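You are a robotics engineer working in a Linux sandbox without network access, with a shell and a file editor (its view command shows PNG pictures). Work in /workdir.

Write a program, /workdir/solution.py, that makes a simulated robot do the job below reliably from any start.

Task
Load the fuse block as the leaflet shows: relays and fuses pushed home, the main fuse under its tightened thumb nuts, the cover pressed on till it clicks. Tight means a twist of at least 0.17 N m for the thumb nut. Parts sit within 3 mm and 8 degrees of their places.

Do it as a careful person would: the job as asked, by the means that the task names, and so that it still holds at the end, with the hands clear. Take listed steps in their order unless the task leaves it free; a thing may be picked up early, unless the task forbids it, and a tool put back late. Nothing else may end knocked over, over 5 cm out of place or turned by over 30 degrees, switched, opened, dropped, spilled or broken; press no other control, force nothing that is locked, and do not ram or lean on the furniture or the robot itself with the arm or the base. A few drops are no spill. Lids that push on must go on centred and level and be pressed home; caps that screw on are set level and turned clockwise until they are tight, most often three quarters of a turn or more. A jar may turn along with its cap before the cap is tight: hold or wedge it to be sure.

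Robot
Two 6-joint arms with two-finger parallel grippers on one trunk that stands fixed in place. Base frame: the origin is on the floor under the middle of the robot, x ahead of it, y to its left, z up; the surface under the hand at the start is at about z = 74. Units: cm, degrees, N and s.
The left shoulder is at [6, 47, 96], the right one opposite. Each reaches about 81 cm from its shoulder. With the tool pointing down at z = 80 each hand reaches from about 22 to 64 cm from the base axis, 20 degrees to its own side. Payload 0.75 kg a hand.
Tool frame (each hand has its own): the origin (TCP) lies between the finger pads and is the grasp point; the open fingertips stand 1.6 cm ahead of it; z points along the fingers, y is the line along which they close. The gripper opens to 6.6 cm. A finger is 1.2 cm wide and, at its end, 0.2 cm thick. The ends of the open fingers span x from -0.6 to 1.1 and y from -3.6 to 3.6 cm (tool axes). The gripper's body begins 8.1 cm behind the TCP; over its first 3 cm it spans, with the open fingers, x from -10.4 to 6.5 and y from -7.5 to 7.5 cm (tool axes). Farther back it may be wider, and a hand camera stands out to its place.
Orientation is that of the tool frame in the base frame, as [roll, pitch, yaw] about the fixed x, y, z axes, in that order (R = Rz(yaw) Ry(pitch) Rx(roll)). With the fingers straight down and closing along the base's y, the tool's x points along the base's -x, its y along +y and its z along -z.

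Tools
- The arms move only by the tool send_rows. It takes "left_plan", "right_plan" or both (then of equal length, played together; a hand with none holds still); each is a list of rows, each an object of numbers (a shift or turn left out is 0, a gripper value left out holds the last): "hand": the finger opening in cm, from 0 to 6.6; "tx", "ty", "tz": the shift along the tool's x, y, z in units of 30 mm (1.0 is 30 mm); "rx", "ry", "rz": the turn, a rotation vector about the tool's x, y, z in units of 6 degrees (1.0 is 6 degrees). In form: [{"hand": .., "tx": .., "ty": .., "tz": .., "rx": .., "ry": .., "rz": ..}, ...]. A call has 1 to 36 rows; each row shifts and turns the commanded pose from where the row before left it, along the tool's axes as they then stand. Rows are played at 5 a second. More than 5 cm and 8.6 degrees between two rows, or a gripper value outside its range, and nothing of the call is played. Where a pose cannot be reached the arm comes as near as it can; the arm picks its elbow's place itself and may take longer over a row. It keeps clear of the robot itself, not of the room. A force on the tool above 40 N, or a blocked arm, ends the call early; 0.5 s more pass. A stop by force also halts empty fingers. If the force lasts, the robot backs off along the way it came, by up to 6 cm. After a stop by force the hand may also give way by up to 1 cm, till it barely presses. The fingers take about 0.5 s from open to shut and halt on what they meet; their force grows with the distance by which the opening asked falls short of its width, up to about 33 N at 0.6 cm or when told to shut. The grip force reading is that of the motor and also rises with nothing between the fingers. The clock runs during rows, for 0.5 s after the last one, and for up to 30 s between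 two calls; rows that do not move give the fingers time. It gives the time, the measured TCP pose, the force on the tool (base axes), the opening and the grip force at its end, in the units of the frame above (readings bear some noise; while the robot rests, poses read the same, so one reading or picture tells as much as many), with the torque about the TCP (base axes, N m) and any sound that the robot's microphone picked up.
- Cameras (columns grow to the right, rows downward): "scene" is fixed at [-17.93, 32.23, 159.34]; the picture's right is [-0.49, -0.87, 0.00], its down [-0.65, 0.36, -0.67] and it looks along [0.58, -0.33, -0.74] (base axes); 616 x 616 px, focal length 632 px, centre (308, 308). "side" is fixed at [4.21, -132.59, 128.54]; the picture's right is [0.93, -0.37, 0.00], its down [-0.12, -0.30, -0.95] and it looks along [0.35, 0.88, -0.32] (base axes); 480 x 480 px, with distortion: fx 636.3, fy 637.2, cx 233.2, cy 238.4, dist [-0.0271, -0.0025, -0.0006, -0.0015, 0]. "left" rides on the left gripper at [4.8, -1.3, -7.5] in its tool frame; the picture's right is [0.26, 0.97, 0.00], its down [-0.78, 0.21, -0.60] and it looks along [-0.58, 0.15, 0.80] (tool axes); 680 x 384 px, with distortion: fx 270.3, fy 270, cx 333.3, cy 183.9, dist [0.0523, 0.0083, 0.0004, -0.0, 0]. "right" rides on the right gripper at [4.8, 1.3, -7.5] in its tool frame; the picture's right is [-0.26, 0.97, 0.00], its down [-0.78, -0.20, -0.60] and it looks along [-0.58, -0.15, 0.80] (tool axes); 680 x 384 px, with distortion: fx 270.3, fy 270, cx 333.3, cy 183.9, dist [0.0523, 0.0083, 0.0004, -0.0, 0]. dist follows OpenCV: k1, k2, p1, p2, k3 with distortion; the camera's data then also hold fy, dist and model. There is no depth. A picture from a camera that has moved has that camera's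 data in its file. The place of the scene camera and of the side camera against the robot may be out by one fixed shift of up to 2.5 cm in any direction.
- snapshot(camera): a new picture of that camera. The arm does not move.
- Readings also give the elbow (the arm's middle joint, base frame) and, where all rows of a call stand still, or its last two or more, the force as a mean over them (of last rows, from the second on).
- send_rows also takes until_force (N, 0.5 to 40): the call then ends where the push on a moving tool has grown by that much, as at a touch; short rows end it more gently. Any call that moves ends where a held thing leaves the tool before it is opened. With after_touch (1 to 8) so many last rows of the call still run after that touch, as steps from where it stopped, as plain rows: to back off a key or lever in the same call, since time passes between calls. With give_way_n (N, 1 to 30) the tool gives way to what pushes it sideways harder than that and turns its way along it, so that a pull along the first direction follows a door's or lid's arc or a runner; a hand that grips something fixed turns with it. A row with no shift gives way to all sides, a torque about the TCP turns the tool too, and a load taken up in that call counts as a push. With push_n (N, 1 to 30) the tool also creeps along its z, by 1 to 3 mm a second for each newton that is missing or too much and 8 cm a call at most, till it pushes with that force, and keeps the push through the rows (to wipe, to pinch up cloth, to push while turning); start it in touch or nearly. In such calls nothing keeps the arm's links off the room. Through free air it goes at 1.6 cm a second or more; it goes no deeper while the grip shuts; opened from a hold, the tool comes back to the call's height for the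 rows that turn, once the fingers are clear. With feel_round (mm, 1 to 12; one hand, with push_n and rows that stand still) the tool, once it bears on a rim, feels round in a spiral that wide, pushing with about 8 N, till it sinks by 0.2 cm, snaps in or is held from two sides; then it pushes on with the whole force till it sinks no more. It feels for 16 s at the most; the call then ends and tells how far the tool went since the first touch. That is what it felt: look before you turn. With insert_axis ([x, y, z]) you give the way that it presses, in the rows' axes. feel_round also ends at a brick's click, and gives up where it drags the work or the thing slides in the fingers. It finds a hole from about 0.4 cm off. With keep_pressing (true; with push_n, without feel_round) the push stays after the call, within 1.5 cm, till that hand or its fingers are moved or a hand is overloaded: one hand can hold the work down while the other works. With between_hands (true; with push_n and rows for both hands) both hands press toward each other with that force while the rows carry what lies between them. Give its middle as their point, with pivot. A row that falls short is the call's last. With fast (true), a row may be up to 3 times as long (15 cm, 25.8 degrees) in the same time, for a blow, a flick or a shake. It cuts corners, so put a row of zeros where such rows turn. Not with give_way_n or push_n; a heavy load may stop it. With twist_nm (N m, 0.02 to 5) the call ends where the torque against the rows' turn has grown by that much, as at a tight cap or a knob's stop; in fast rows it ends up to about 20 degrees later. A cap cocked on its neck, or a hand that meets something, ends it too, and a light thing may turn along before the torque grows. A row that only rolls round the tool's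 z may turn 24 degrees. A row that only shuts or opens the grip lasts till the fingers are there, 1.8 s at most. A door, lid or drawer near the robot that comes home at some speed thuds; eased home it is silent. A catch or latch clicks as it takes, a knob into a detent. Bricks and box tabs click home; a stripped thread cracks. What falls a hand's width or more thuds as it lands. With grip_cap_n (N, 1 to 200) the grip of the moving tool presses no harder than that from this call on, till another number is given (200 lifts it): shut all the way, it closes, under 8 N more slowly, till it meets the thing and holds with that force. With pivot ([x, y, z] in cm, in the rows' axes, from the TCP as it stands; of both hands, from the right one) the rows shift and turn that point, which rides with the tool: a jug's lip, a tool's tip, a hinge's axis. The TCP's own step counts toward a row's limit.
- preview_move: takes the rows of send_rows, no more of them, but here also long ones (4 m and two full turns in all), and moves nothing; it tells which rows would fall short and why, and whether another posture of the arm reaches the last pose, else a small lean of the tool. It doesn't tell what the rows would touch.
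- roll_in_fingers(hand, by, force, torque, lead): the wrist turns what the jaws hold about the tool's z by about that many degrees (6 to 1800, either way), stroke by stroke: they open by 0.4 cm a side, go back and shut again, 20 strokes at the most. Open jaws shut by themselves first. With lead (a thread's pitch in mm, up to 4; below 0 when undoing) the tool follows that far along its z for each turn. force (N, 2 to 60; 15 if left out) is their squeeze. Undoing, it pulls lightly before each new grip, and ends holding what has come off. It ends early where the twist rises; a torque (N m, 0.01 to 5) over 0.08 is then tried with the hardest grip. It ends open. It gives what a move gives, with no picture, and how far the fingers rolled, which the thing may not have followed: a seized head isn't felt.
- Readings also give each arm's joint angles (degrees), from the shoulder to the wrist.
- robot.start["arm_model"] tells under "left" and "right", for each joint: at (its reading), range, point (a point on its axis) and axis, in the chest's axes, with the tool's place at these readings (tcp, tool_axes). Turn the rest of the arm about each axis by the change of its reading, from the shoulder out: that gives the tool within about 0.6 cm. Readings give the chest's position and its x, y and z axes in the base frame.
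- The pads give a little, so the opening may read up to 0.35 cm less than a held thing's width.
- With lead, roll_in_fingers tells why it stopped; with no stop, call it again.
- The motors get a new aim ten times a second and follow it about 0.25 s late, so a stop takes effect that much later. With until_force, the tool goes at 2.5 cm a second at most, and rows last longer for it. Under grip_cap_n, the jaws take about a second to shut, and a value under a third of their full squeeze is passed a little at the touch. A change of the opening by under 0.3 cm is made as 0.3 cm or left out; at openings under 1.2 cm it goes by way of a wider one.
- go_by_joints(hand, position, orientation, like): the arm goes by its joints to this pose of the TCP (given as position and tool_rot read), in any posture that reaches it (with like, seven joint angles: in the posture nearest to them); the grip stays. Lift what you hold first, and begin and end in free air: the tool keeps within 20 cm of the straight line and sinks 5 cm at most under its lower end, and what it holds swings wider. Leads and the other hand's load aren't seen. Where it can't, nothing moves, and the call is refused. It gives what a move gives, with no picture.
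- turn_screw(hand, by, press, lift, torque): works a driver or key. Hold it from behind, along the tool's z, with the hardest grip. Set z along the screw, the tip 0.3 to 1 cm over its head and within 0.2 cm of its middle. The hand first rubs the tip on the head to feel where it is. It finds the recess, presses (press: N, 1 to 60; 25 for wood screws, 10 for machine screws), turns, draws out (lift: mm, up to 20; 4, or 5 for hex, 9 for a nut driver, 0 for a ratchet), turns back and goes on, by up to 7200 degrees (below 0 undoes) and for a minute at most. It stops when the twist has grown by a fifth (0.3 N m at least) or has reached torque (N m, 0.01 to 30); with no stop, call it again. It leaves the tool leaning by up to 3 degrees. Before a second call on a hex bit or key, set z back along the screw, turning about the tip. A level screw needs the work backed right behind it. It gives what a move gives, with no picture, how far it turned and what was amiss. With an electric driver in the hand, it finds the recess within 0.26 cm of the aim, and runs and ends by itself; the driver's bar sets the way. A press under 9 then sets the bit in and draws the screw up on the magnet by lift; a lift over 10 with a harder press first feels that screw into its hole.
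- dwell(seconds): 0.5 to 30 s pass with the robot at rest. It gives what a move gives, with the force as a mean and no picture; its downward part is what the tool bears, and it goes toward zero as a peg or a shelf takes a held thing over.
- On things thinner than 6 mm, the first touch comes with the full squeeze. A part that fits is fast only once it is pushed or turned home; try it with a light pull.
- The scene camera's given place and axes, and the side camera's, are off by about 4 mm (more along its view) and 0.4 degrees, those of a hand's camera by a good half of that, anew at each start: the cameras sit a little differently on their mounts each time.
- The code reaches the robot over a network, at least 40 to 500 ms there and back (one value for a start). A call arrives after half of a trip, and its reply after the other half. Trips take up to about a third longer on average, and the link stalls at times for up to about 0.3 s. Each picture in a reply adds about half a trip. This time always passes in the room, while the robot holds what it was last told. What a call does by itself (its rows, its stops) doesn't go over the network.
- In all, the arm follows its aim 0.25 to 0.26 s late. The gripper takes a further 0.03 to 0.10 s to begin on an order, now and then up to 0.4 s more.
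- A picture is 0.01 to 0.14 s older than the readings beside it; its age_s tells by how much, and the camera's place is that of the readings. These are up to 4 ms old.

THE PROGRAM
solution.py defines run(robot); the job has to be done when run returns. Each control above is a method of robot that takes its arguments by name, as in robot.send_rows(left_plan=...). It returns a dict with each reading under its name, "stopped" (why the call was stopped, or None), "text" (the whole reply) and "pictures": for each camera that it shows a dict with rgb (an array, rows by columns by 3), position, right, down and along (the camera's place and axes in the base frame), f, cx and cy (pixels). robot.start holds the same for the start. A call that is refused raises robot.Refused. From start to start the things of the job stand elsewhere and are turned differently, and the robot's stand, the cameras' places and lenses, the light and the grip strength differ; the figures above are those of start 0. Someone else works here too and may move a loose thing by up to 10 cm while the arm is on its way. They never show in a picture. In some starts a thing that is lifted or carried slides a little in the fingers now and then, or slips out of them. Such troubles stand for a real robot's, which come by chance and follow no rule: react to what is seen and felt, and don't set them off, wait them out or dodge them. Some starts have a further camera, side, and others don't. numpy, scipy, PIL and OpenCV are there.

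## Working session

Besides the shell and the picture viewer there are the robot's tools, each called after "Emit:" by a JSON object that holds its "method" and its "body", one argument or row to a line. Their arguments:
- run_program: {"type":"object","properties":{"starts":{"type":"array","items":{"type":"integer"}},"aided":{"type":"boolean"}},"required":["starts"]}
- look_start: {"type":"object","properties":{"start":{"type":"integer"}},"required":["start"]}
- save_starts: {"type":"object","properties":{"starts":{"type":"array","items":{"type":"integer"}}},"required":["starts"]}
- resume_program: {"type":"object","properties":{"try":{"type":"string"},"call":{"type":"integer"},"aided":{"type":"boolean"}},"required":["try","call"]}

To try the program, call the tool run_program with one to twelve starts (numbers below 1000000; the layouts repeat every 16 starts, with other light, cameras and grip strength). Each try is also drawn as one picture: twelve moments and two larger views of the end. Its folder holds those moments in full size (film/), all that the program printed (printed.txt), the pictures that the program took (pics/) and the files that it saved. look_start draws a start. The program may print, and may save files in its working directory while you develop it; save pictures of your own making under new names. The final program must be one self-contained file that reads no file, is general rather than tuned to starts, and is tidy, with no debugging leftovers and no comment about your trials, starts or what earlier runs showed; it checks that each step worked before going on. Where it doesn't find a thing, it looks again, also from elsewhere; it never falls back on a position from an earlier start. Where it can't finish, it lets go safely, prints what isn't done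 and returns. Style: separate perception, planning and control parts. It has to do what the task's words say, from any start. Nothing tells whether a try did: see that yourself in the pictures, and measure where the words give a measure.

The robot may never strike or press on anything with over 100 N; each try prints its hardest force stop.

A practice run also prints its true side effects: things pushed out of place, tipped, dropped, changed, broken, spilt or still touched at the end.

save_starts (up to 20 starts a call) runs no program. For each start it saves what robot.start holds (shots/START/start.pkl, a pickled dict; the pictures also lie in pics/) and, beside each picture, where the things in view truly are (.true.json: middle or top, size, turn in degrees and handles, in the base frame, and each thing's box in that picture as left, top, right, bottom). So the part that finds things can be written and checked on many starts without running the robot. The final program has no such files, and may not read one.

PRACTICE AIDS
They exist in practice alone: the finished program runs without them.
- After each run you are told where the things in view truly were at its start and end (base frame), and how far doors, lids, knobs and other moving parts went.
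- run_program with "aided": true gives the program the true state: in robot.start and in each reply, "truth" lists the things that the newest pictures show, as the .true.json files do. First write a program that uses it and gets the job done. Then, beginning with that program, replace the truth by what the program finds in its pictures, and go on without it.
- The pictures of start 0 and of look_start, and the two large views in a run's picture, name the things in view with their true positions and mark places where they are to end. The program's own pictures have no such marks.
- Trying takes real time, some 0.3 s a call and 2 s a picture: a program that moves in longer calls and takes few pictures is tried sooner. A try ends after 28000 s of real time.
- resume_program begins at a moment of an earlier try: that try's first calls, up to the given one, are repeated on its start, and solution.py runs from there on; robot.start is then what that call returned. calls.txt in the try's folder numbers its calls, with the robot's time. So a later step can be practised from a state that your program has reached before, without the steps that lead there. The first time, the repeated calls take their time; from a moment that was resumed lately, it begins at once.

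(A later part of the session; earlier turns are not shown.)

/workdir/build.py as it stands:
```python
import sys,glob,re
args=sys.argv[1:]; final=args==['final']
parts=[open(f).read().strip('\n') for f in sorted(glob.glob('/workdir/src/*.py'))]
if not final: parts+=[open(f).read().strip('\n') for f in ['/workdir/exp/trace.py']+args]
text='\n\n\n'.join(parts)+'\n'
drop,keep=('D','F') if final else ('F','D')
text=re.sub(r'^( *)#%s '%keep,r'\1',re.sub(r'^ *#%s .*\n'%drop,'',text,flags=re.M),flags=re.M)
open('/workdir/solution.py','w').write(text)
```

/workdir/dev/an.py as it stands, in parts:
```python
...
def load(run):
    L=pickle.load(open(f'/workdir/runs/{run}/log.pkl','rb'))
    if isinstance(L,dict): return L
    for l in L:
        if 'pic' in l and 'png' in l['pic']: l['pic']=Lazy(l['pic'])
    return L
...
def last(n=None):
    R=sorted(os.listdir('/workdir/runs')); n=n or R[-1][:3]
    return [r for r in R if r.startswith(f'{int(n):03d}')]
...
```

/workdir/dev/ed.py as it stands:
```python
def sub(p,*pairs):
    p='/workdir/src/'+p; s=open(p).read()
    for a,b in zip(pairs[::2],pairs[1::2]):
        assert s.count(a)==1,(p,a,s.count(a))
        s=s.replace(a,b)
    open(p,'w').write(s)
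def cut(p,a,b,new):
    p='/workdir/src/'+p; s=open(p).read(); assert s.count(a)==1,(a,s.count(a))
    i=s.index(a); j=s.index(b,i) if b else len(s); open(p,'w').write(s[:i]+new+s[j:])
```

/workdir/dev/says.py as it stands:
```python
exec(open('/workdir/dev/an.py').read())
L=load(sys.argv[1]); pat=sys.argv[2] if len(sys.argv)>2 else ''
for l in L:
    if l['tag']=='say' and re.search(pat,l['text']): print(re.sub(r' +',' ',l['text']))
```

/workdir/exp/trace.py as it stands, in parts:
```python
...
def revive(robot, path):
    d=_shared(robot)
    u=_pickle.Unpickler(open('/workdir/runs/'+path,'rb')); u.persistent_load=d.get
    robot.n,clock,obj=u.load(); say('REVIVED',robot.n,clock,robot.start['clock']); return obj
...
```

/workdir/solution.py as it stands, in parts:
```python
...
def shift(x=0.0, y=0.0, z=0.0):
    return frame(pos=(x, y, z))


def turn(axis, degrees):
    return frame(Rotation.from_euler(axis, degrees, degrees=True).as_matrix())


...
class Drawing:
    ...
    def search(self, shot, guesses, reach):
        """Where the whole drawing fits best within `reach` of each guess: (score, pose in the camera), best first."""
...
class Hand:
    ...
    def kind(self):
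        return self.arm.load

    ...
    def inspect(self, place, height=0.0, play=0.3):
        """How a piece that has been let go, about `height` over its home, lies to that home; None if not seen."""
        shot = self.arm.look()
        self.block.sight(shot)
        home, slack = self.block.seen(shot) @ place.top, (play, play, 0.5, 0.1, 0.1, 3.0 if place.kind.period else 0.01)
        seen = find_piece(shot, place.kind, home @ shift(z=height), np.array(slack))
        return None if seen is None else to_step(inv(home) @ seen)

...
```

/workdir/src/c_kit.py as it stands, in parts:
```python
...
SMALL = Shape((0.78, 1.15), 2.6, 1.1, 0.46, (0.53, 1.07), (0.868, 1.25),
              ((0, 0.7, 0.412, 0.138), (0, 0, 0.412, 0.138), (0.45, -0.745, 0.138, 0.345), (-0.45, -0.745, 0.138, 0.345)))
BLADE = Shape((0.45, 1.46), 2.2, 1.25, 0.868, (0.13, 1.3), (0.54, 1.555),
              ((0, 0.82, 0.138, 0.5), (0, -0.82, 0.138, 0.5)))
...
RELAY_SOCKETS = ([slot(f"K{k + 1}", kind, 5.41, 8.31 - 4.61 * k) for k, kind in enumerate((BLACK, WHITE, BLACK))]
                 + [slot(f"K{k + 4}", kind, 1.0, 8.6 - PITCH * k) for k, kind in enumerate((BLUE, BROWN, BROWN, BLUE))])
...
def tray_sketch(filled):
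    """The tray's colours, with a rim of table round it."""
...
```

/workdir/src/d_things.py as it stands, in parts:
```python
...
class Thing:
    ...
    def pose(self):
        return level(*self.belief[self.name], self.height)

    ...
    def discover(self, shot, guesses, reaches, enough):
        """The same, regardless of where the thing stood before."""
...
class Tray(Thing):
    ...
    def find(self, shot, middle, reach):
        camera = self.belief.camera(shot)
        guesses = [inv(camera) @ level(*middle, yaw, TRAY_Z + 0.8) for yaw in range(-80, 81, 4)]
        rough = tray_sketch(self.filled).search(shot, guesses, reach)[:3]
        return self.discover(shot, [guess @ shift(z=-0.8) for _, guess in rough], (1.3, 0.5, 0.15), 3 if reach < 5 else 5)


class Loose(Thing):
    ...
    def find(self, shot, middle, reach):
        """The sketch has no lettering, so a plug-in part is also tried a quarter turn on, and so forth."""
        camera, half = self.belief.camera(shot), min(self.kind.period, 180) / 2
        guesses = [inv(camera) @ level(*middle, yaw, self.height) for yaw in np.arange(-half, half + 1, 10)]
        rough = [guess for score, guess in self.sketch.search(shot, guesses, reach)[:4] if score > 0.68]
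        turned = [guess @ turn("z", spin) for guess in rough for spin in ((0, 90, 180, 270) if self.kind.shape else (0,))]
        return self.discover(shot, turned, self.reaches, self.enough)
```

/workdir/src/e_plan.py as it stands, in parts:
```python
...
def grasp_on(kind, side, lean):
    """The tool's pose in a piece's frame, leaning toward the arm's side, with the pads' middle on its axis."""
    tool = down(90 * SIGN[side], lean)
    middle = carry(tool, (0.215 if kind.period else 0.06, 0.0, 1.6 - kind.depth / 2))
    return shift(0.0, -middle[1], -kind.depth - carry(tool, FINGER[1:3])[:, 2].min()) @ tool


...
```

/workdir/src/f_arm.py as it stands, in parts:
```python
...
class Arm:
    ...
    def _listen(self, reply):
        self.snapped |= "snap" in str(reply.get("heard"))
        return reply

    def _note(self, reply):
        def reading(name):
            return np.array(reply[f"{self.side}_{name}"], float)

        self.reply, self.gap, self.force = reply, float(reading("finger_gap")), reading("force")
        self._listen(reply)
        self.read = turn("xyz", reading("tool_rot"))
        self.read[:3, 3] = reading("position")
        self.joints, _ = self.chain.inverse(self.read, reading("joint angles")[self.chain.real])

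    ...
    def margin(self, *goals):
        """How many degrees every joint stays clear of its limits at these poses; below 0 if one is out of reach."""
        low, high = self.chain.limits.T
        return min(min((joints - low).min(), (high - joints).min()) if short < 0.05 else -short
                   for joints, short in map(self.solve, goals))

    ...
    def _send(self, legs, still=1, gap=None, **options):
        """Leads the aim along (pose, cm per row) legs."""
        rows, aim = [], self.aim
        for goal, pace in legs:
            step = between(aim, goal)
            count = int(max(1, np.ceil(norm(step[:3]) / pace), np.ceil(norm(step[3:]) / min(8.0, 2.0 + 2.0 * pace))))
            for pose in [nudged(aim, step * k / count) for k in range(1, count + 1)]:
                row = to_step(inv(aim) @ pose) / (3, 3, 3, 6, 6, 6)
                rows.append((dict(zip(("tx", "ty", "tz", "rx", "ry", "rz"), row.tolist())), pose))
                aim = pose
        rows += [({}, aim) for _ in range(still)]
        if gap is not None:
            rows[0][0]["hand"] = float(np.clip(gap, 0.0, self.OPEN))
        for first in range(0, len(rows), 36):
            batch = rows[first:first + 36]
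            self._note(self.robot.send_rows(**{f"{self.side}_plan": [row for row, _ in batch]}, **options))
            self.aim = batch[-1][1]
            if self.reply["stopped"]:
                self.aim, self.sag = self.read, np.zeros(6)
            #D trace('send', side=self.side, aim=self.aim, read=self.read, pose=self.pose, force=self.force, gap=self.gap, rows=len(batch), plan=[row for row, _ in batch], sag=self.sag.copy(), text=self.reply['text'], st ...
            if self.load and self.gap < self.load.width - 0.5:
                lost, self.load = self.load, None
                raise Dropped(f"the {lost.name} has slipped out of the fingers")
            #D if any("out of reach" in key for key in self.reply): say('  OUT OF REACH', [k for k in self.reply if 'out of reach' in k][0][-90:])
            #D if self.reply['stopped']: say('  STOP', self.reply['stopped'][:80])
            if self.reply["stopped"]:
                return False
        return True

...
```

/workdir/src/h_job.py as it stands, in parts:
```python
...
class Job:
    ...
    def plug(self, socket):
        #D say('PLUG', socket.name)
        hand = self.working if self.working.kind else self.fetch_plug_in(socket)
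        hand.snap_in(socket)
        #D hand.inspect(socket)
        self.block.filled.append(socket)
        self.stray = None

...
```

```bash
cd /workdir && sed -n '467p;777p;799p' solution.py; cat > /tmp/e.py <<'E'
exec(open('/workdir/dev/ed.py').read())
sub('f_arm.py','''        self.reply, self.gap, self.force = reply, float(reading("finger_gap")), reading("force")
        self._listen(reply)
''','''        self.reply, self.gap = self._listen(reply), float(reading("finger_gap"))
        #D self.force = reading("force")
''')
sub('h_job.py','''        #D hand.inspect(socket)
''','')
sub('c_kit.py','''              ((0, 0.7, 0.412, 0.138), (0, 0, 0.412, 0.138), (0.45, -0.745, 0.138, 0.345), (-0.45, -0.745, 0.138, 0.345)))''','''              ((0, 0.7, 0.412, 0.138), (0, 0, 0.412, 0.138),
               (0.45, -0.745, 0.138, 0.345), (-0.45, -0.745, 0.138, 0.345)))''')
sub('d_things.py','''        rough = tray_sketch(self.filled).search(shot, guesses, reach)[:3]
        return self.discover(shot, [guess @ shift(z=-0.8) for _, guess in rough], (1.3, 0.5, 0.15), 3 if reach < 5 else 5)''','''        rough = [guess @ shift(z=-0.8) for _, guess in tray_sketch(self.filled).search(shot, guesses, reach)[:3]]
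        return self.discover(shot, rough, (1.3, 0.5, 0.15), 3 if reach < 5 else 5)''',
'''        turned = [guess @ turn("z", spin) for guess in rough for spin in ((0, 90, 180, 270) if self.kind.shape else (0,))]
''','''        spins = (0, 90, 180, 270) if self.kind.shape else (0,)
        turned = [guess @ turn("z", spin) for guess in rough for spin in spins]
''')
E
python3 /tmp/e.py; python3 build.py && python3 -c "import ast;ast.parse(open('solution.py').read())"
```

```text
              ((0, 0.7, 0.412, 0.138), (0, 0, 0.412, 0.138), (0.45, -0.745, 0.138, 0.345), (-0.45, -0.745, 0.138, 0.345)))
        return self.discover(shot, [guess @ shift(z=-0.8) for _, guess in rough], (1.3, 0.5, 0.15), 3 if reach < 5 else 5)
        turned = [guess @ turn("z", spin) for guess in rough for spin in ((0, 90, 180, 270) if self.kind.shape else (0,))]
```

Emit:
{"method": "run_program", "body": {
  "starts": [76,77,78,79,80,81,82,83,84,85,86,87]
}}

```text
start 76: the program ran to its end; ended at 1681 s after 1174 calls; force stops 1, the hardest at 40 N; side effects: none; picture: runs/038_start76/film.png
truly, at the start (base frame, cm): main fuse middle [41.2, -20.8, 74.7], turned -94.0 degrees; large relay middle [45.9, 38.3, 76.5], turned 114.0 degrees; large relay middle [43.6, 43.3, 76.5], turned 114.0 degrees; large relay middle [48.1, 33.3, 76.5], turned 114.0 degrees; small relay middle [50.3, 28.2, 76.5], turned 114.0 degrees; small relay middle [47.2, 20.9, 76.5], turned 114.0 degrees; small relay middle [45.0, 25.9, 76.5], turned 114.0 degrees; small relay middle [52.5, 23.2, 76.5], turned 114.0 degrees; maxi fuse middle [38.4, 29.0, 76.2], turned 114.0 degrees; maxi fuse middle [40.6, 36.0, 76.2], turned 114.0 degrees; maxi fuse middle [34.0, 39.0, 76.2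], turned 114.0 degrees; maxi fuse middle [42.9, 18.9, 76.2], turned 114.0 degrees; maxi fuse middle [36.2, 34.0, 76.2], turned 114.0 degrees; maxi fuse middle [38.3, 41.0, 76.2], turned 114.0 degrees; maxi fuse middle [40.6, 24.0, 76.2], turned 114.0 degrees; maxi fuse middle [42.8, 30.9, 76.2], turned 114.0 degrees
truly, at the end (base frame, cm): main fuse middle [47.7, -11.4, 79.8], turned -90.0 degrees; large relay middle [53.3, 4.5, 79.2], turned 90.0 degrees; large relay middle [53.3, -0.1, 79.3], turned 90.0 degrees; large relay middle [53.3, -4.7, 79.2], turned 90.0 degrees; small relay middle [48.9, 4.8, 79.3], turned 90.0 degrees; small relay middle [48.9, -2.0, 79.3], turned 90.0 degrees; small relay middle [48.9, 1.4, 79.3], turned 90.0 degrees; small relay middle [48.9, -5.4, 79.3], turned 90.0 degrees; maxi fuse middle [45.1, 4.8, 79.0], turned 90.0 degrees; maxi fuse middle [45.1, 1.4, 79.0], turned 90.0 degrees; maxi fuse middle [45.1, -2.0, 78.9], turned 90.0 degrees; maxi fuse middle [45.1, -5.4, 79.0], turned 90.0 degrees; maxi fuse middle [41.9, 4.8, 79.0], turned 90.0 degrees; maxi fuse middle [41.9, 1.4, 78.9], turned 90.0 degrees; maxi fuse middle [41.9, -2.0, 79.0], turned 90.0 degrees; maxi fuse middle [41.9, -5.4, 78.9], turned 90.0 degrees
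The nut on the far stud is tightened to 0.31 N m.
The nut on the near stud is tightened to 0.34 N m.
The fuse block is loaded and closed.

start 77: the program ran to its end; ended at 1962 s after 1170 calls; force stops 0; side effects: none; picture: runs/038_start77/film.png
truly, at the start (base frame, cm): main fuse middle [30.0, -10.9, 74.7], turned -107.0 degrees; large relay middle [43.3, 36.5, 76.5], turned 117.0 degrees; large relay middle [40.8, 41.4, 76.5], turned 117.0 degrees; large relay middle [45.8, 31.6, 76.5], turned 117.0 degrees; small relay middle [48.3, 26.7, 76.5], turned 117.0 degrees; small relay middle [45.6, 19.2, 76.5], turned 117.0 degrees; small relay middle [43.1, 24.1, 76.5], turned 117.0 degrees; small relay middle [50.8, 21.8, 76.5], turned 117.0 degrees; maxi fuse middle [36.3, 26.8, 76.2], turned 117.0 degrees; maxi fuse middle [38.1, 33.9, 76.2], turned 117.0 degrees; maxi fuse middle [31.3, 36.6, 76.2], turned 117.0 degrees; maxi fuse middle [41.3, 17.0, 76.2], turned 117.0 degrees; maxi fuse middle [33.8, 31.7, 76.2], turned 117.0 degrees; maxi fuse middle [35.6, 38.8, 76.2], turned 117.0 degrees; maxi fuse middle [38.8, 21.9, 76.2], turned 117.0 degrees; maxi fuse middle [40.6, 29.0, 76.2], turned 117.0 degrees
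truly, at the end (base frame, cm): main fuse middle [47.7, -11.5, 79.8], turned -91.0 degrees; large relay middle [53.3, 4.5, 79.2], turned 90.0 degrees; large relay middle [53.3, -0.1, 79.2], turned 90.0 degrees; large relay middle [53.3, -4.7, 79.2], turned 90.0 degrees; small relay middle [48.9, 4.8, 79.2], turned 90.0 degrees; small relay middle [48.9, -2.0, 79.3], turned 90.0 degrees; small relay middle [48.9, 1.4, 79.3], turned 90.0 degrees; small relay middle [48.9, -5.4, 79.3], turned 90.0 degrees; maxi fuse middle [45.1, 4.8, 78.9], turned 90.0 degrees; maxi fuse middle [45.1, 1.4, 79.0], turned 90.0 degrees; maxi fuse middle [45.1, -2.0, 79.0], turned 90.0 degrees; maxi fuse middle [45.1, -5.4, 79.0], turned 90.0 degrees; maxi fuse middle [41.9, 4.8, 79.0], turned 90.0 degrees; maxi fuse middle [41.9, 1.4, 79.0], turned 90.0 degrees; maxi fuse middle [41.9, -2.0, 78.9], turned 90.0 degrees; maxi fuse middle [41.9, -5.4, 78.9], turned 90.0 degrees
The nut on the far stud is tightened to 0.29 N m.
The nut on the near stud is tightened to 0.29 N m.
The fuse block is loaded and closed.

start 78: the program ran to its end; ended at 1655 s after 1144 calls; force stops 0; side effects: none; picture: runs/038_start78/film.png
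truly, at the start (base frame, cm): main fuse middle [53.8, -26.7, 74.7], turned -81.0 degrees; large relay middle [43.6, 34.3, 76.5], turned 95.0 degrees; large relay middle [43.2, 39.8, 76.5], turned 95.0 degrees; large relay middle [44.1, 28.9, 76.5], turned 95.0 degrees; small relay middle [44.6, 23.4, 76.5], turned 95.0 degrees; small relay middle [39.4, 17.4, 76.5], turned 95.0 degrees; small relay middle [38.9, 22.9, 76.5], turned 95.0 degrees; small relay middle [45.1, 17.9, 76.5], turned 95.0 degrees; maxi fuse middle [33.6, 27.9, 76.2], turned 95.0 degrees; maxi fuse middle [37.9, 33.8, 76.2], turned 95.0 degrees; maxi fuse middle [32.6, 38.9, 76.2], turned 95.0 degrees; maxi fuse middle [34.6, 16.9, 76.2], turned 95.0 degrees; maxi fuse middle [33.1, 33.4, 76.2], turned 95.0 degrees; maxi fuse middle [37.4, 39.3, 76.2], turned 95.0 degrees; maxi fuse middle [34.1, 22.4, 76.2], turned 95.0 degrees; maxi fuse middle [38.4, 28.3, 76.2], turned 95.0 degrees
truly, at the end (base frame, cm): main fuse middle [47.6, -11.5, 79.8], turned -90.0 degrees; large relay middle [53.3, 4.5, 79.2], turned 91.0 degrees; large relay middle [53.3, -0.1, 79.2], turned 90.0 degrees; large relay middle [53.3, -4.7, 79.2], turned 90.0 degrees; small relay middle [48.9, 4.8, 79.3], turned 90.0 degrees; small relay middle [48.9, -2.0, 79.3], turned 90.0 degrees; small relay middle [48.9, 1.4, 79.3], turned 90.0 degrees; small relay middle [48.9, -5.4, 79.3], turned 90.0 degrees; maxi fuse middle [45.1, 4.8, 78.9], turned 90.0 degrees; maxi fuse middle [45.1, 1.4, 78.9], turned 90.0 degrees; maxi fuse middle [45.1, -2.0, 78.9], turned 90.0 degrees; maxi fuse middle [45.1, -5.4, 78.9], turned 90.0 degrees; maxi fuse middle [41.9, 4.8, 78.9], turned 90.0 degrees; maxi fuse middle [41.9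, 1.4, 78.9], turned 90.0 degrees; maxi fuse middle [41.9, -2.0, 79.0], turned 90.0 degrees; maxi fuse middle [41.9, -5.4, 78.9], turned 90.0 degrees
The nut on the far stud is tightened to 0.33 N m.
The nut on the near stud is tightened to 0.31 N m.
The fuse block is loaded and closed.

start 79: the program ran to its end; ended at 1838 s after 1164 calls; force stops 2, the hardest at 40 N; side effects: none; picture: runs/038_start79/film.png
truly, at the start (base frame, cm): main fuse middle [30.9, -20.7, 74.7], turned -112.0 degrees; large relay middle [54.2, 36.0, 76.5], turned 100.0 degrees; large relay middle [53.3, 41.5, 76.5], turned 100.0 degrees; large relay middle [55.1, 30.6, 76.5], turned 100.0 degrees; small relay middle [56.0, 25.2, 76.5], turned 100.0 degrees; small relay middle [51.2, 18.8, 76.5], turned 100.0 degrees; small relay middle [50.3, 24.2, 76.5], turned 100.0 degrees; small relay middle [57.0, 19.8, 76.5], turned 100.0 degrees; maxi fuse middle [44.7, 28.9, 76.2], turned 100.0 degrees; maxi fuse middle [48.5, 35.1, 76.2], turned 100.0 degrees; maxi fuse middle [42.9, 39.7, 76.2], turned 100.0 degrees; maxi fuse middle [46.5, 18.0, 76.2], turned 100.0 degrees; maxi fuse middle [43.8, 34.3, 76.2], turned 100.0 degrees; maxi fuse middle [47.6, 40.5, 76.2], turned 100.0 degrees; maxi fuse middle [45.6, 23.4, 76.2], turned 100.0 degrees; maxi fuse middle [49.4, 29.7, 76.2], turned 100.0 degrees
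truly, at the end (base frame, cm): main fuse middle [47.8, -11.5, 79.8], turned -90.0 degrees; large relay middle [53.3, 4.5, 79.2], turned 90.0 degrees; large relay middle [53.3, -0.1, 79.2], turned 90.0 degrees; large relay middle [53.3, -4.7, 79.2], turned 90.0 degrees; small relay middle [48.9, 4.8, 79.3], turned 90.0 degrees; small relay middle [48.9, -2.0, 79.3], turned 90.0 degrees; small relay middle [48.9, 1.4, 79.3], turned 90.0 degrees; small relay middle [48.9, -5.4, 79.3], turned 90.0 degrees; maxi fuse middle [45.1, 4.8, 79.1], turned 90.0 degrees; maxi fuse middle [45.1, 1.4, 78.9], turned 90.0 degrees; maxi fuse middle [45.1, -2.0, 79.0], turned 90.0 degrees; maxi fuse middle [45.1, -5.4, 78.9], turned 90.0 degrees; maxi fuse middle [41.9, 4.8, 78.9], turned 90.0 degrees; maxi fuse middle [41.9, 1.4, 79.0], turned 90.0 degrees; maxi fuse middle [41.9, -2.0, 79.0], turned 90.0 degrees; maxi fuse middle [41.9, -5.4, 78.9], turned 90.0 degrees
The nut on the far stud is tightened to 0.31 N m.
The nut on the near stud is tightened to 0.36 N m.
The fuse block is loaded and closed.

start 80: the program ran to its end; ended at 1733 s after 1150 calls; force stops 1, the hardest at 40 N; side effects: none; picture: runs/038_start80/film.png
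truly, at the start (base frame, cm): main fuse middle [53.6, -22.5, 74.7], turned -109.0 degrees; large relay middle [47.0, 34.6, 76.5], turned 91.0 degrees; large relay middle [47.0, 40.1, 76.5], turned 91.0 degrees; large relay middle [47.1, 29.1, 76.5], turned 91.0 degrees; small relay middle [47.1, 23.6, 76.5], turned 91.0 degrees; small relay middle [41.4, 18.0, 76.5], turned 91.0 degrees; small relay middle [41.3, 23.5, 76.5], turned 91.0 degrees; small relay middle [47.2, 18.1, 76.5], turned 91.0 degrees; maxi fuse middle [36.5, 29.0, 76.2], turned 91.0 degrees; maxi fuse middle [41.2, 34.5, 76.2], turned 91.0 degrees; maxi fuse middle [36.4, 40.0, 76.2], turned 91.0 degrees; maxi fuse middle [36.6, 18.0, 76.2], turned 91.0 degrees; maxi fuse middle [36.4, 34.5, 76.2], turned 91.0 degrees; maxi fuse middle [41.2, 40.0, 76.2], turned 91.0 degrees; maxi fuse middle [36.5, 23.5, 76.2], turned 91.0 degrees; maxi fuse middle [41.3, 29.0, 76.2], turned 91.0 degrees
truly, at the end (base frame, cm): main fuse middle [47.7, -11.5, 79.8], turned -90.0 degrees; large relay middle [53.3, 4.5, 79.2], turned 90.0 degrees; large relay middle [53.3, -0.1, 79.2], turned 90.0 degrees; large relay middle [53.3, -4.7, 79.2], turned 90.0 degrees; small relay middle [48.9, 4.8, 79.3], turned 90.0 degrees; small relay middle [48.9, -2.0, 79.3], turned 90.0 degrees; small relay middle [48.9, 1.4, 79.3], turned 90.0 degrees; small relay middle [48.9, -5.4, 79.3], turned 90.0 degrees; maxi fuse middle [45.1, 4.8, 79.0], turned 90.0 degrees; maxi fuse middle [45.1, 1.4, 79.0], turned 90.0 degrees; maxi fuse middle [45.1, -2.0, 78.9], turned 90.0 degrees; maxi fuse middle [45.1, -5.4, 78.9], turned 90.0 degrees; maxi fuse middle [41.9, 4.8, 79.0], turned 90.0 degrees; maxi fuse middle [41.9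, 1.4, 79.0], turned 90.0 degrees; maxi fuse middle [41.9, -2.0, 78.9], turned 90.0 degrees; maxi fuse middle [41.9, -5.4, 78.9], turned 90.0 degrees
The nut on the far stud is tightened to 0.38 N m.
The nut on the near stud is tightened to 0.32 N m.
The fuse block is loaded and closed.

start 81: the program ran to its end; ended at 1644 s after 1144 calls; force stops 0; side effects: none; picture: runs/038_start81/film.png
truly, at the start (base frame, cm): main fuse middle [51.8, -22.1, 74.7], turned -61.0 degrees; large relay middle [53.3, 36.2, 76.5], turned 83.0 degrees; large relay middle [54.0, 41.7, 76.5], turned 83.0 degrees; large relay middle [52.6, 30.8, 76.5], turned 83.0 degrees; small relay middle [51.9, 25.3, 76.5], turned 83.0 degrees; small relay middle [45.5, 20.6, 76.5], turned 83.0 degrees; small relay middle [46.2, 26.0, 76.5], turned 83.0 degrees; small relay middle [51.3, 19.8, 76.5], turned 83.0 degrees; maxi fuse middle [42.1, 32.1, 76.2], turned 83.0 degrees; maxi fuse middle [47.6, 36.9, 76.2], turned 83.0 degrees; maxi fuse middle [43.5, 43.0, 76.2], turned 83.0 degrees; maxi fuse middle [40.7, 21.2, 76.2], turned 83.0 degrees; maxi fuse middle [42.8, 37.5, 76.2], turned 83.0 degrees; maxi fuse middle [48.3, 42.4, 76.2], turned 83.0 degrees; maxi fuse middle [41.4, 26.6, 76.2], turned 83.0 degrees; maxi fuse middle [46.9, 31.5, 76.2], turned 83.0 degrees
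truly, at the end (base frame, cm): main fuse middle [47.7, -11.5, 79.8], turned -90.0 degrees; large relay middle [53.3, 4.5, 79.2], turned 90.0 degrees; large relay middle [53.3, -0.1, 79.2], turned 90.0 degrees; large relay middle [53.3, -4.7, 79.2], turned 90.0 degrees; small relay middle [48.9, 4.8, 79.3], turned 90.0 degrees; small relay middle [48.9, -2.0, 79.3], turned 90.0 degrees; small relay middle [48.9, 1.4, 79.3], turned 90.0 degrees; small relay middle [48.9, -5.4, 79.3], turned 90.0 degrees; maxi fuse middle [45.1, 4.8, 78.9], turned 90.0 degrees; maxi fuse middle [45.1, 1.4, 78.9], turned 90.0 degrees; maxi fuse middle [45.1, -2.0, 78.9], turned 90.0 degrees; maxi fuse middle [45.1, -5.4, 79.0], turned 90.0 degrees; maxi fuse middle [41.9, 4.8, 79.0], turned 90.0 degrees; maxi fuse middle [41.9, 1.4, 78.9], turned 90.0 degrees; maxi fuse middle [41.9, -2.0, 78.9], turned 90.0 degrees; maxi fuse middle [41.9, -5.4, 79.0], turned 90.0 degrees
The nut on the far stud is tightened to 0.29 N m.
The nut on the near stud is tightened to 0.29 N m.
The fuse block is loaded and closed.

start 82: the program ran to its end; ended at 1610 s after 1136 calls; force stops 0; side effects: none; picture: runs/038_start82/film.png
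truly, at the start (base frame, cm): main fuse middle [54.9, -21.7, 74.7], turned -110.0 degrees; large relay middle [50.9, 38.3, 76.5], turned 122.0 degrees; large relay middle [47.9, 43.0, 76.5], turned 122.0 degrees; large relay middle [53.8, 33.7, 76.5], turned 122.0 degrees; small relay middle [56.7, 29.0, 76.5], turned 122.0 degrees; small relay middle [54.8, 21.3, 76.5], turned 122.0 degrees; small relay middle [51.8, 25.9, 76.5], turned 122.0 degrees; small relay middle [59.7, 24.4, 76.5], turned 122.0 degrees; maxi fuse middle [44.8, 28.0, 76.2], turned 122.0 degrees; maxi fuse middle [46.0, 35.2, 76.2], turned 122.0 degrees; maxi fuse middle [39.0, 37.3, 76.2], turned 122.0 degrees; maxi fuse middle [50.7, 18.7, 76.2], turned 122.0 degrees; maxi fuse middle [41.9, 32.7, 76.2], turned 122.0 degrees; maxi fuse middle [43.0, 39.9, 76.2], turned 122.0 degrees; maxi fuse middle [47.8, 23.4, 76.2], turned 122.0 degrees; maxi fuse middle [48.9, 30.6, 76.2], turned 122.0 degrees
truly, at the end (base frame, cm): main fuse middle [47.6, -11.6, 79.8], turned -90.0 degrees; large relay middle [53.3, 4.5, 79.2], turned 90.0 degrees; large relay middle [53.3, -0.1, 79.2], turned 90.0 degrees; large relay middle [53.3, -4.7, 79.2], turned 90.0 degrees; small relay middle [48.9, 4.8, 79.3], turned 90.0 degrees; small relay middle [48.9, -2.0, 79.2], turned 90.0 degrees; small relay middle [48.9, 1.4, 79.3], turned 90.0 degrees; small relay middle [48.9, -5.4, 79.3], turned 90.0 degrees; maxi fuse middle [45.1, 4.8, 79.0], turned 90.0 degrees; maxi fuse middle [45.1, 1.4, 78.9], turned 90.0 degrees; maxi fuse middle [45.1, -2.0, 79.1], turned 90.0 degrees; maxi fuse middle [45.1, -5.4, 79.0], turned 90.0 degrees; maxi fuse middle [41.9, 4.8, 79.0], turned 90.0 degrees; maxi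 fuse middle [41.9, 1.4, 79.0], turned 90.0 degrees; maxi fuse middle [41.9, -2.0, 79.0], turned 90.0 degrees; maxi fuse middle [41.9, -5.4, 78.9], turned 90.0 degrees
The nut on the far stud is tightened to 0.36 N m.
The nut on the near stud is tightened to 0.33 N m.
The fuse block is loaded and closed.

start 83: the program ran to its end; ended at 1864 s after 1185 calls; force stops 0; side effects: none; picture: runs/038_start83/film.png
truly, at the start (base frame, cm): main fuse middle [42.7, -24.7, 74.7], turned -105.0 degrees; large relay middle [39.8, 31.1, 76.5], turned 92.0 degrees; large relay middle [39.6, 36.6, 76.5], turned 92.0 degrees; large relay middle [39.9, 25.6, 76.5], turned 92.0 degrees; small relay middle [40.1, 20.1, 76.5], turned 92.0 degrees; small relay middle [34.4, 14.5, 76.5], turned 92.0 degrees; small relay middle [34.3, 20.0, 76.5], turned 92.0 degrees; small relay middle [40.2, 14.6, 76.5], turned 92.0 degrees; maxi fuse middle [29.3, 25.3, 76.2], turned 92.0 degrees; maxi fuse middle [34.0, 31.0, 76.2], turned 92.0 degrees; maxi fuse middle [29.0, 36.3, 76.2], turned 92.0 degrees; maxi fuse middle [29.6, 14.4, 76.2], turned 92.0 degrees; maxi fuse middle [29.2, 30.8, 76.2], turned 92.0 degrees; maxi fuse middle [33.8, 36.5, 76.2], turned 92.0 degrees; maxi fuse middle [29.5, 19.8, 76.2], turned 92.0 degrees; maxi fuse middle [34.1, 25.5, 76.2], turned 92.0 degrees
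truly, at the end (base frame, cm): main fuse middle [47.6, -11.4, 79.8], turned -90.0 degrees; large relay middle [53.3, 4.5, 79.2], turned 90.0 degrees; large relay middle [53.3, -0.1, 79.2], turned 90.0 degrees; large relay middle [53.3, -4.7, 79.2], turned 90.0 degrees; small relay middle [48.9, 4.8, 79.3], turned 90.0 degrees; small relay middle [48.9, -2.0, 79.3], turned 90.0 degrees; small relay middle [48.9, 1.4, 79.3], turned 90.0 degrees; small relay middle [48.9, -5.4, 79.3], turned 90.0 degrees; maxi fuse middle [45.1, 4.8, 79.0], turned 90.0 degrees; maxi fuse middle [45.1, 1.4, 79.0], turned 90.0 degrees; maxi fuse middle [45.1, -2.0, 79.0], turned 90.0 degrees; maxi fuse middle [45.1, -5.4, 79.0], turned 90.0 degrees; maxi fuse middle [41.9, 4.8, 79.0], turned 90.0 degrees; maxi fuse middle [41.9, 1.4, 79.0], turned 90.0 degrees; maxi fuse middle [41.9, -2.0, 79.0], turned 90.0 degrees; maxi fuse middle [41.9, -5.4, 78.9], turned 90.0 degrees
The nut on the far stud is tightened to 0.35 N m.
The nut on the near stud is tightened to 0.31 N m.
The fuse block is loaded and closed.

start 84: the program ran to its end; ended at 1905 s after 1121 calls; force stops 0; side effects: none; picture: runs/038_start84/film.png
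truly, at the start (base frame, cm): main fuse middle [48.2, -24.9, 74.7], turned -64.0 degrees; large relay middle [55.8, 31.8, 76.5], turned 81.0 degrees; large relay middle [56.7, 37.2, 76.5], turned 81.0 degrees; large relay middle [55.0, 26.3, 76.5], turned 81.0 degrees; small relay middle [54.1, 20.9, 76.5], turned 81.0 degrees; small relay middle [47.5, 16.4, 76.5], turned 81.0 degrees; small relay middle [48.4, 21.8, 76.5], turned 81.0 degrees; small relay middle [53.2, 15.5, 76.5], turned 81.0 degrees; maxi fuse middle [44.5, 28.0, 76.2], turned 81.0 degrees; maxi fuse middle [50.1, 32.7, 76.2], turned 81.0 degrees; maxi fuse middle [46.2, 38.9, 76.2], turned 81.0 degrees; maxi fuse middle [42.7, 17.2, 76.2], turned 81.0 degrees; maxi fuse middle [45.4, 33.4, 76.2], turned 81.0 degrees; maxi fuse middle [51.0, 38.1, 76.2], turned 81.0 degrees; maxi fuse middle [43.6, 22.6, 76.2], turned 81.0 degrees; maxi fuse middle [49.2, 27.3, 76.2], turned 81.0 degrees
truly, at the end (base frame, cm): main fuse middle [47.7, -11.5, 79.8], turned -91.0 degrees; large relay middle [53.3, 4.5, 79.2], turned 90.0 degrees; large relay middle [53.3, -0.1, 79.2], turned 90.0 degrees; large relay middle [53.3, -4.7, 79.2], turned 90.0 degrees; small relay middle [48.9, 4.8, 79.3], turned 90.0 degrees; small relay middle [48.9, -2.0, 79.2], turned 90.0 degrees; small relay middle [48.9, 1.4, 79.3], turned 90.0 degrees; small relay middle [48.9, -5.4, 79.3], turned 90.0 degrees; maxi fuse middle [45.1, 4.8, 79.0], turned 90.0 degrees; maxi fuse middle [45.1, 1.4, 79.0], turned 90.0 degrees; maxi fuse middle [45.1, -2.0, 79.0], turned 90.0 degrees; maxi fuse middle [45.1, -5.4, 78.9], turned 90.0 degrees; maxi fuse middle [41.9, 4.8, 78.9], turned 90.0 degrees; maxi fuse middle [41.9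, 1.4, 78.9], turned 90.0 degrees; maxi fuse middle [41.9, -2.0, 78.9], turned 90.0 degrees; maxi fuse middle [41.9, -5.4, 78.9], turned 90.0 degrees
The nut on the far stud is tightened to 0.30 N m.
The nut on the near stud is tightened to 0.41 N m.
The fuse block is loaded and closed.

start 85: the program ran to its end; ended at 130 s after 91 calls; force stops 0; side effects: none; picture: runs/038_start85/film.png
truly, at the start (base frame, cm): main fuse middle [33.1, -10.9, 74.7], turned -63.0 degrees; large relay middle [60.5, 35.6, 76.5], turned 82.0 degrees; large relay middle [61.3, 41.0, 76.5], turned 82.0 degrees; large relay middle [59.7, 30.1, 76.5], turned 82.0 degrees; small relay middle [58.9, 24.7, 76.5], turned 82.0 degrees; small relay middle [52.4, 20.1, 76.5], turned 82.0 degrees; small relay middle [53.2, 25.5, 76.5], turned 82.0 degrees; small relay middle [58.1, 19.2, 76.5], turned 82.0 degrees; maxi fuse middle [49.2, 31.6, 76.2], turned 82.0 degrees; maxi fuse middle [54.8, 36.4, 76.2], turned 82.0 degrees; maxi fuse middle [50.8, 42.5, 76.2], turned 82.0 degrees; maxi fuse middle [47.7, 20.8, 76.2], turned 82.0 degrees; maxi fuse middle [50.0, 37.1, 76.2], turned 82.0 degrees; maxi fuse middle [55.6, 41.8, 76.2], turned 82.0 degrees; maxi fuse middle [48.4, 26.2, 76.2], turned 82.0 degrees; maxi fuse middle [54.0, 30.9, 76.2], turned 82.0 degrees
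truly, at the end (base frame, cm): main fuse middle [33.1, -10.9, 74.7], turned -63.0 degrees; large relay middle [53.3, 4.5, 79.2], turned 90.0 degrees; large relay middle [53.3, -0.1, 79.2], turned 90.0 degrees; large relay middle [59.7, 30.1, 76.5], turned 82.0 degrees; small relay middle [58.9, 24.7, 76.5], turned 82.0 degrees; small relay middle [52.4, 20.1, 76.5], turned 82.0 degrees; small relay middle [53.2, 25.5, 76.5], turned 82.0 degrees; small relay middle [58.1, 19.2, 76.5], turned 82.0 degrees; maxi fuse middle [49.2, 31.6, 76.2], turned 82.0 degrees; maxi fuse middle [54.8, 36.4, 76.2], turned 82.0 degrees; maxi fuse middle [50.8, 42.5, 76.2], turned 82.0 degrees; maxi fuse middle [47.6, 20.7, 76.2], turned 82.0 degrees; maxi fuse middle [50.0, 37.1, 76.2], turned 82.0 degrees; maxi fuse middle [55.5, 41.8, 76.2], turned 82.0 degrees; maxi fuse middle [48.4, 26.2, 76.2], turned 82.0 degrees; maxi fuse middle [54.0, 30.9, 76.2], turned 82.0 degrees
Trying again: the left hand can't reach so far.
Trying again: the left hand can't reach so far.
Stopped: the left hand can't reach so far. Not done: socket K3; socket K4; socket K5; socket K6; socket K7; socket 30 A; socket 60 A; socket 20 A; socket 40 A; socket 20 A; socket 50 A; socket 30 A; socket 60 A; the main fuse; the nut on the far stud; tightening the nut on the far stud; the nut on the near stud; tightening the nut on the near stud; the cover.
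The hands couldn't be taken clear: the left hand can't reach so far.

start 86: the program ran to its end; ended at 1760 s after 1197 calls; force stops 0; side effects: none; picture: runs/038_start86/film.png
truly, at the start (base frame, cm): main fuse middle [31.5, -12.6, 74.7], turned -75.0 degrees; large relay middle [49.2, 31.2, 76.5], turned 69.0 degrees; large relay middle [51.2, 36.3, 76.5], turned 69.0 degrees; large relay middle [47.3, 26.0, 76.5], turned 69.0 degrees; small relay middle [45.3, 20.9, 76.5], turned 69.0 degrees; small relay middle [37.9, 17.8, 76.5], turned 69.0 degrees; small relay middle [39.9, 23.0, 76.5], turned 69.0 degrees; small relay middle [43.3, 15.8, 76.5], turned 69.0 degrees; maxi fuse middle [37.4, 29.8, 76.2], turned 69.0 degrees; maxi fuse middle [43.8, 33.2, 76.2], turned 69.0 degrees; maxi fuse middle [41.3, 40.1, 76.2], turned 69.0 degrees; maxi fuse middle [33.4, 19.6, 76.2], turned 69.0 degrees; maxi fuse middle [39.4, 35.0, 76.2], turned 69.0 degrees; maxi fuse middle [45.8, 38.4, 76.2], turned 69.0 degrees; maxi fuse middle [35.4, 24.7, 76.2], turned 69.0 degrees; maxi fuse middle [41.9, 28.1, 76.2], turned 69.0 degrees
truly, at the end (base frame, cm): main fuse middle [47.7, -11.5, 79.8], turned -90.0 degrees; large relay middle [53.3, 4.5, 79.2], turned 90.0 degrees; large relay middle [53.3, -0.1, 79.2], turned 90.0 degrees; large relay middle [53.3, -4.7, 79.2], turned 90.0 degrees; small relay middle [48.9, 4.8, 79.3], turned 90.0 degrees; small relay middle [48.9, -2.0, 79.3], turned 90.0 degrees; small relay middle [48.9, 1.4, 79.3], turned 90.0 degrees; small relay middle [48.9, -5.4, 79.3], turned 90.0 degrees; maxi fuse middle [45.1, 4.8, 79.0], turned 90.0 degrees; maxi fuse middle [45.1, 1.4, 79.0], turned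 90.0 degrees; maxi fuse middle [45.1, -2.0, 78.9], turned 90.0 degrees; maxi fuse middle [45.1, -5.4, 79.0], turned 90.0 degrees; maxi fuse middle [41.9, 4.8, 79.0], turned 90.0 degrees; maxi fuse middle [41.9, 1.4, 78.9], turned 90.0 degrees; maxi fuse middle [41.9, -2.0, 79.0], turned 90.0 degrees; maxi fuse middle [41.9, -5.4, 78.9], turned 90.0 degrees
The nut on the far stud is tightened to 0.31 N m.
The nut on the near stud is tightened to 0.30 N m.
The fuse block is loaded and closed.

start 87: the program ran to its end; ended at 1883 s after 1151 calls; force stops 0; side effects: none; picture: runs/038_start87/film.png
truly, at the start (base frame, cm): main fuse middle [38.1, -23.4, 74.7], turned -78.0 degrees; large relay middle [57.8, 34.0, 76.5], turned 107.0 degrees; large relay middle [56.1, 39.3, 76.5], turned 107.0 degrees; large relay middle [59.4, 28.8, 76.5], turned 107.0 degrees; small relay middle [61.0, 23.5, 76.5], turned 107.0 degrees; small relay middle [57.1, 16.6, 76.5], turned 107.0 degrees; small relay middle [55.4, 21.8, 76.5], turned 107.0 degrees; small relay middle [62.6, 18.3, 76.5], turned 107.0 degrees; maxi fuse middle [49.2, 25.7, 76.2], turned 107.0 degrees; maxi fuse middle [52.2, 32.3, 76.2], turned 107.0 degrees; maxi fuse middle [46.0, 36.2, 76.2], turned 107.0 degrees; maxi fuse middle [52.5, 15.2, 76.2], turned 107.0 degrees; maxi fuse middle [47.6, 30.9, 76.2], turned 107.0 degrees; maxi fuse middle [50.6, 37.6, 76.2], turned 107.0 degrees; maxi fuse middle [50.9, 20.4, 76.2], turned 107.0 degrees; maxi fuse middle [53.8, 27.1, 76.2], turned 107.0 degrees
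truly, at the end (base frame, cm): main fuse middle [47.7, -11.6, 79.8], turned -90.0 degrees; large relay middle [53.3, 4.5, 79.2], turned 89.0 degrees; large relay middle [53.3, -0.1, 79.2], turned 90.0 degrees; large relay middle [53.4, -4.7, 79.2], turned 90.0 degrees; small relay middle [48.9, 4.8, 79.3], turned 90.0 degrees; small relay middle [48.9, -2.0, 79.3], turned 90.0 degrees; small relay middle [48.9, 1.4, 79.3], turned 90.0 degrees; small relay middle [49.0, -5.4, 79.3], turned 90.0 degrees; maxi fuse middle [45.1, 4.8, 79.0], turned 90.0 degrees; maxi fuse middle [45.1, 1.4, 79.0], turned 90.0 degrees; maxi fuse middle [45.2, -2.0, 79.0], turned 90.0 degrees; maxi fuse middle [45.2, -5.4, 78.9], turned 90.0 degrees; maxi fuse middle [41.9, 4.8, 79.0], turned 90.0 degrees; maxi fuse middle [41.9, 1.4, 78.9], turned 90.0 degrees; maxi fuse middle [42.0, -2.0, 79.0], turned 90.0 degrees; maxi fuse middle [42.0, -5.4, 78.9], turned 90.0 degrees
The nut on the far stud is tightened to 0.32 N m.
The nut on the near stud is tightened to 0.31 N m.
The fuse block is loaded and closed.
```

```bash
cd /workdir; python3 dev/says.py 038_start85 | tail -22 | cut -c1-150; cat > /tmp/q.py <<'E'
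exec(open('/workdir/dev/an.py').read())
L=load('038_start85')
S=[l for l in L if l['tag']=='send']
for l in S[-6:]: print('/'.join(l['where'][1:-1])[-70:],l['pose'][:3,3],re.findall('left_joint angles.*',l['text']),l['stopped'])
k=[l for l in L if l['tag']=='look'][-1]; print(k['where'],k['mean'])
st=pickle.load(open(sorted(glob.glob('/workdir/shots/*/start.pkl'))[0],'rb')); print(st['arm_model']['left']['range'])
E
python3 /tmp/q.py
```

```text
margins 8.50 7.72
take white relay gap 2.68 off [ 0.03 0.11 0.01 0.11 -0.28 0.18] lean 30.00
 bring [ 0.11 0.16 3.10 -0.10 0.05 0.53] F 1.80 
 line_up [ 0.10 0.10 1.91 0.04 -0.13 0.15] F 2.20 
 line_up [ 0.09 -0.00 1.38 0.01 -0.03 0.20] F 1.80 
 rub [ 0.00 0.00] [-0.03 -0.05 0.62 -0.29 0.56 -0.07] 6.90
 enter [-0.05 -0.01 0.59 -0.19 0.28 0.19] F -1.10 
 snap_in [-0.03 -0.08 0.39 -0.14 0.66 0.53] F 18.20 
 snap_in [-0.03 -0.08 0.38 -0.02 0.09 0.30] F 12.90 
 snap_in [-0.03 -0.06 0.01 0.05 0.01 0.31] F 20.30 heard: snap
 snapped True
CHECKPOINT 19 91 130.10
PLUG K3
margins -4.67 14.19
RETRY the left hand can't reach so far
PLUG K3
margins -4.67 14.19
RETRY the left hand can't reach so far
PLUG K3
margins -4.67 14.19
RETRY the left hand can't reach so far
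TROUBLE the left hand can't reach so far
plug/snap_in/move [ 53.64   0.21  81.16] ['left_joint angles: [36.2, 67.8, 0.0, 28.4, 29.6, 66.9, 119.6]'] None
plug/snap_in/move [ 53.65   0.25  80.78] ['left_joint angles: [36.3, 68.0, 0.0, 28.8, 29.6, 66.4, 119.3]'] None
plug/snap_in/move [ 53.59   0.18  80.81] ['left_joint angles: [36.3, 68.7, 0.0, 27.2, 29.2, 67.5, 120.1]'] None
plug/snap_in/let_go/release/grip [ 53.84   0.02  81.40] ['left_joint angles: [36.3, 68.7, 0.0, 26.2, 29.2, 67.6, 120.1]'] None
plug/snap_in/let_go/lift/go/<genexpr>/move [53.82 -0.05 83.66] ['left_joint angles: [36.3, 68.2, 0.0, 22.8, 28.6, 71.1, 122.2]'] None
plug/snap_in/let_go/lift/go/<genexpr>/move [53.84 -0.03 86.25] ['left_joint angles: [36.3, 70.6, 0.0, 13.0, 27.6, 77.7, 125.9]'] None
['attempt', 'plug', 'snap_in', 'offset', 'look'] [-0.15 -0.49 -0.67  2.98 -1.97 -0.18  0.17  0.13 -0.20 -0.30 -2.31  0.91 48.27 -3.91  0.33 54.71 30.60 -7.71]
[[-175.0, 175.0], [-104.0, 70.0], [0.0, 0.0], [2.0, 178.0], [-175.0, 175.0], [-105.0, 126.0], [-175.0, 175.0]]
```

```bash
cd /workdir && cat > /tmp/q.py <<'E'
exec(open('/workdir/dev/an.py').read())
class R: pass
for run in ('038_start85','038_start87','038_start79'):
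  for cp in ('20','19'):
    r=R(); r.start={'clock':0}
    job=revive(r,f'{run}/cp_{cp}.pkl'); s=RELAY_SOCKETS[1]; seat=job.block.pose@s.top
    for arm in (job.left.arm,job.right.arm):
        print(run,cp,arm.side,[(l,round(arm.margin(seat@grasp_on(s.kind,arm.side,l)),1),round(arm.margin(shift(z=6.2)@seat@grasp_on(s.kind,arm.side,l)),1)) for l in (30,33,36,39,42)])
print(job.left.arm.chain.points)
import collections
for r in last(36)+last(38):
    L=[re.sub(' +',' ',l['text']) for l in load(r) if l['tag']=='say']; out=[]; 
    for i,t in enumerate(L):
        if t.startswith('PLUG K') and t[6] in '2367':
            m=next(x for x in L[i:] if x.startswith('margins')).split()[1:]; tk=next((x for x in L[i:] if x.startswith('take')),'x 0').split()[-1]
            out.append(f"{t[5:]} {float(m[0]):.0f}/{float(m[1]):.0f} L{tk[:2]}")
    print(r[-2:],' | '.join(out[:4]), sum('OUT OF REACH' in t for t in L), [t[:30] for t in L if 'STOP' in t or 'False' in t][:3])
E
python3 /tmp/q.py | sed 's/np.float64//g'
```

```text
Traceback (most recent call last):
  File "/tmp/q.py", line 6, in <module>
    job=revive(r,f'{run}/cp_{cp}.pkl'); s=RELAY_SOCKETS[1]; seat=job.block.pose@s.top
  File "<string>", line 40, in revive
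ModuleNotFoundError: No module named '<run_path>'
```

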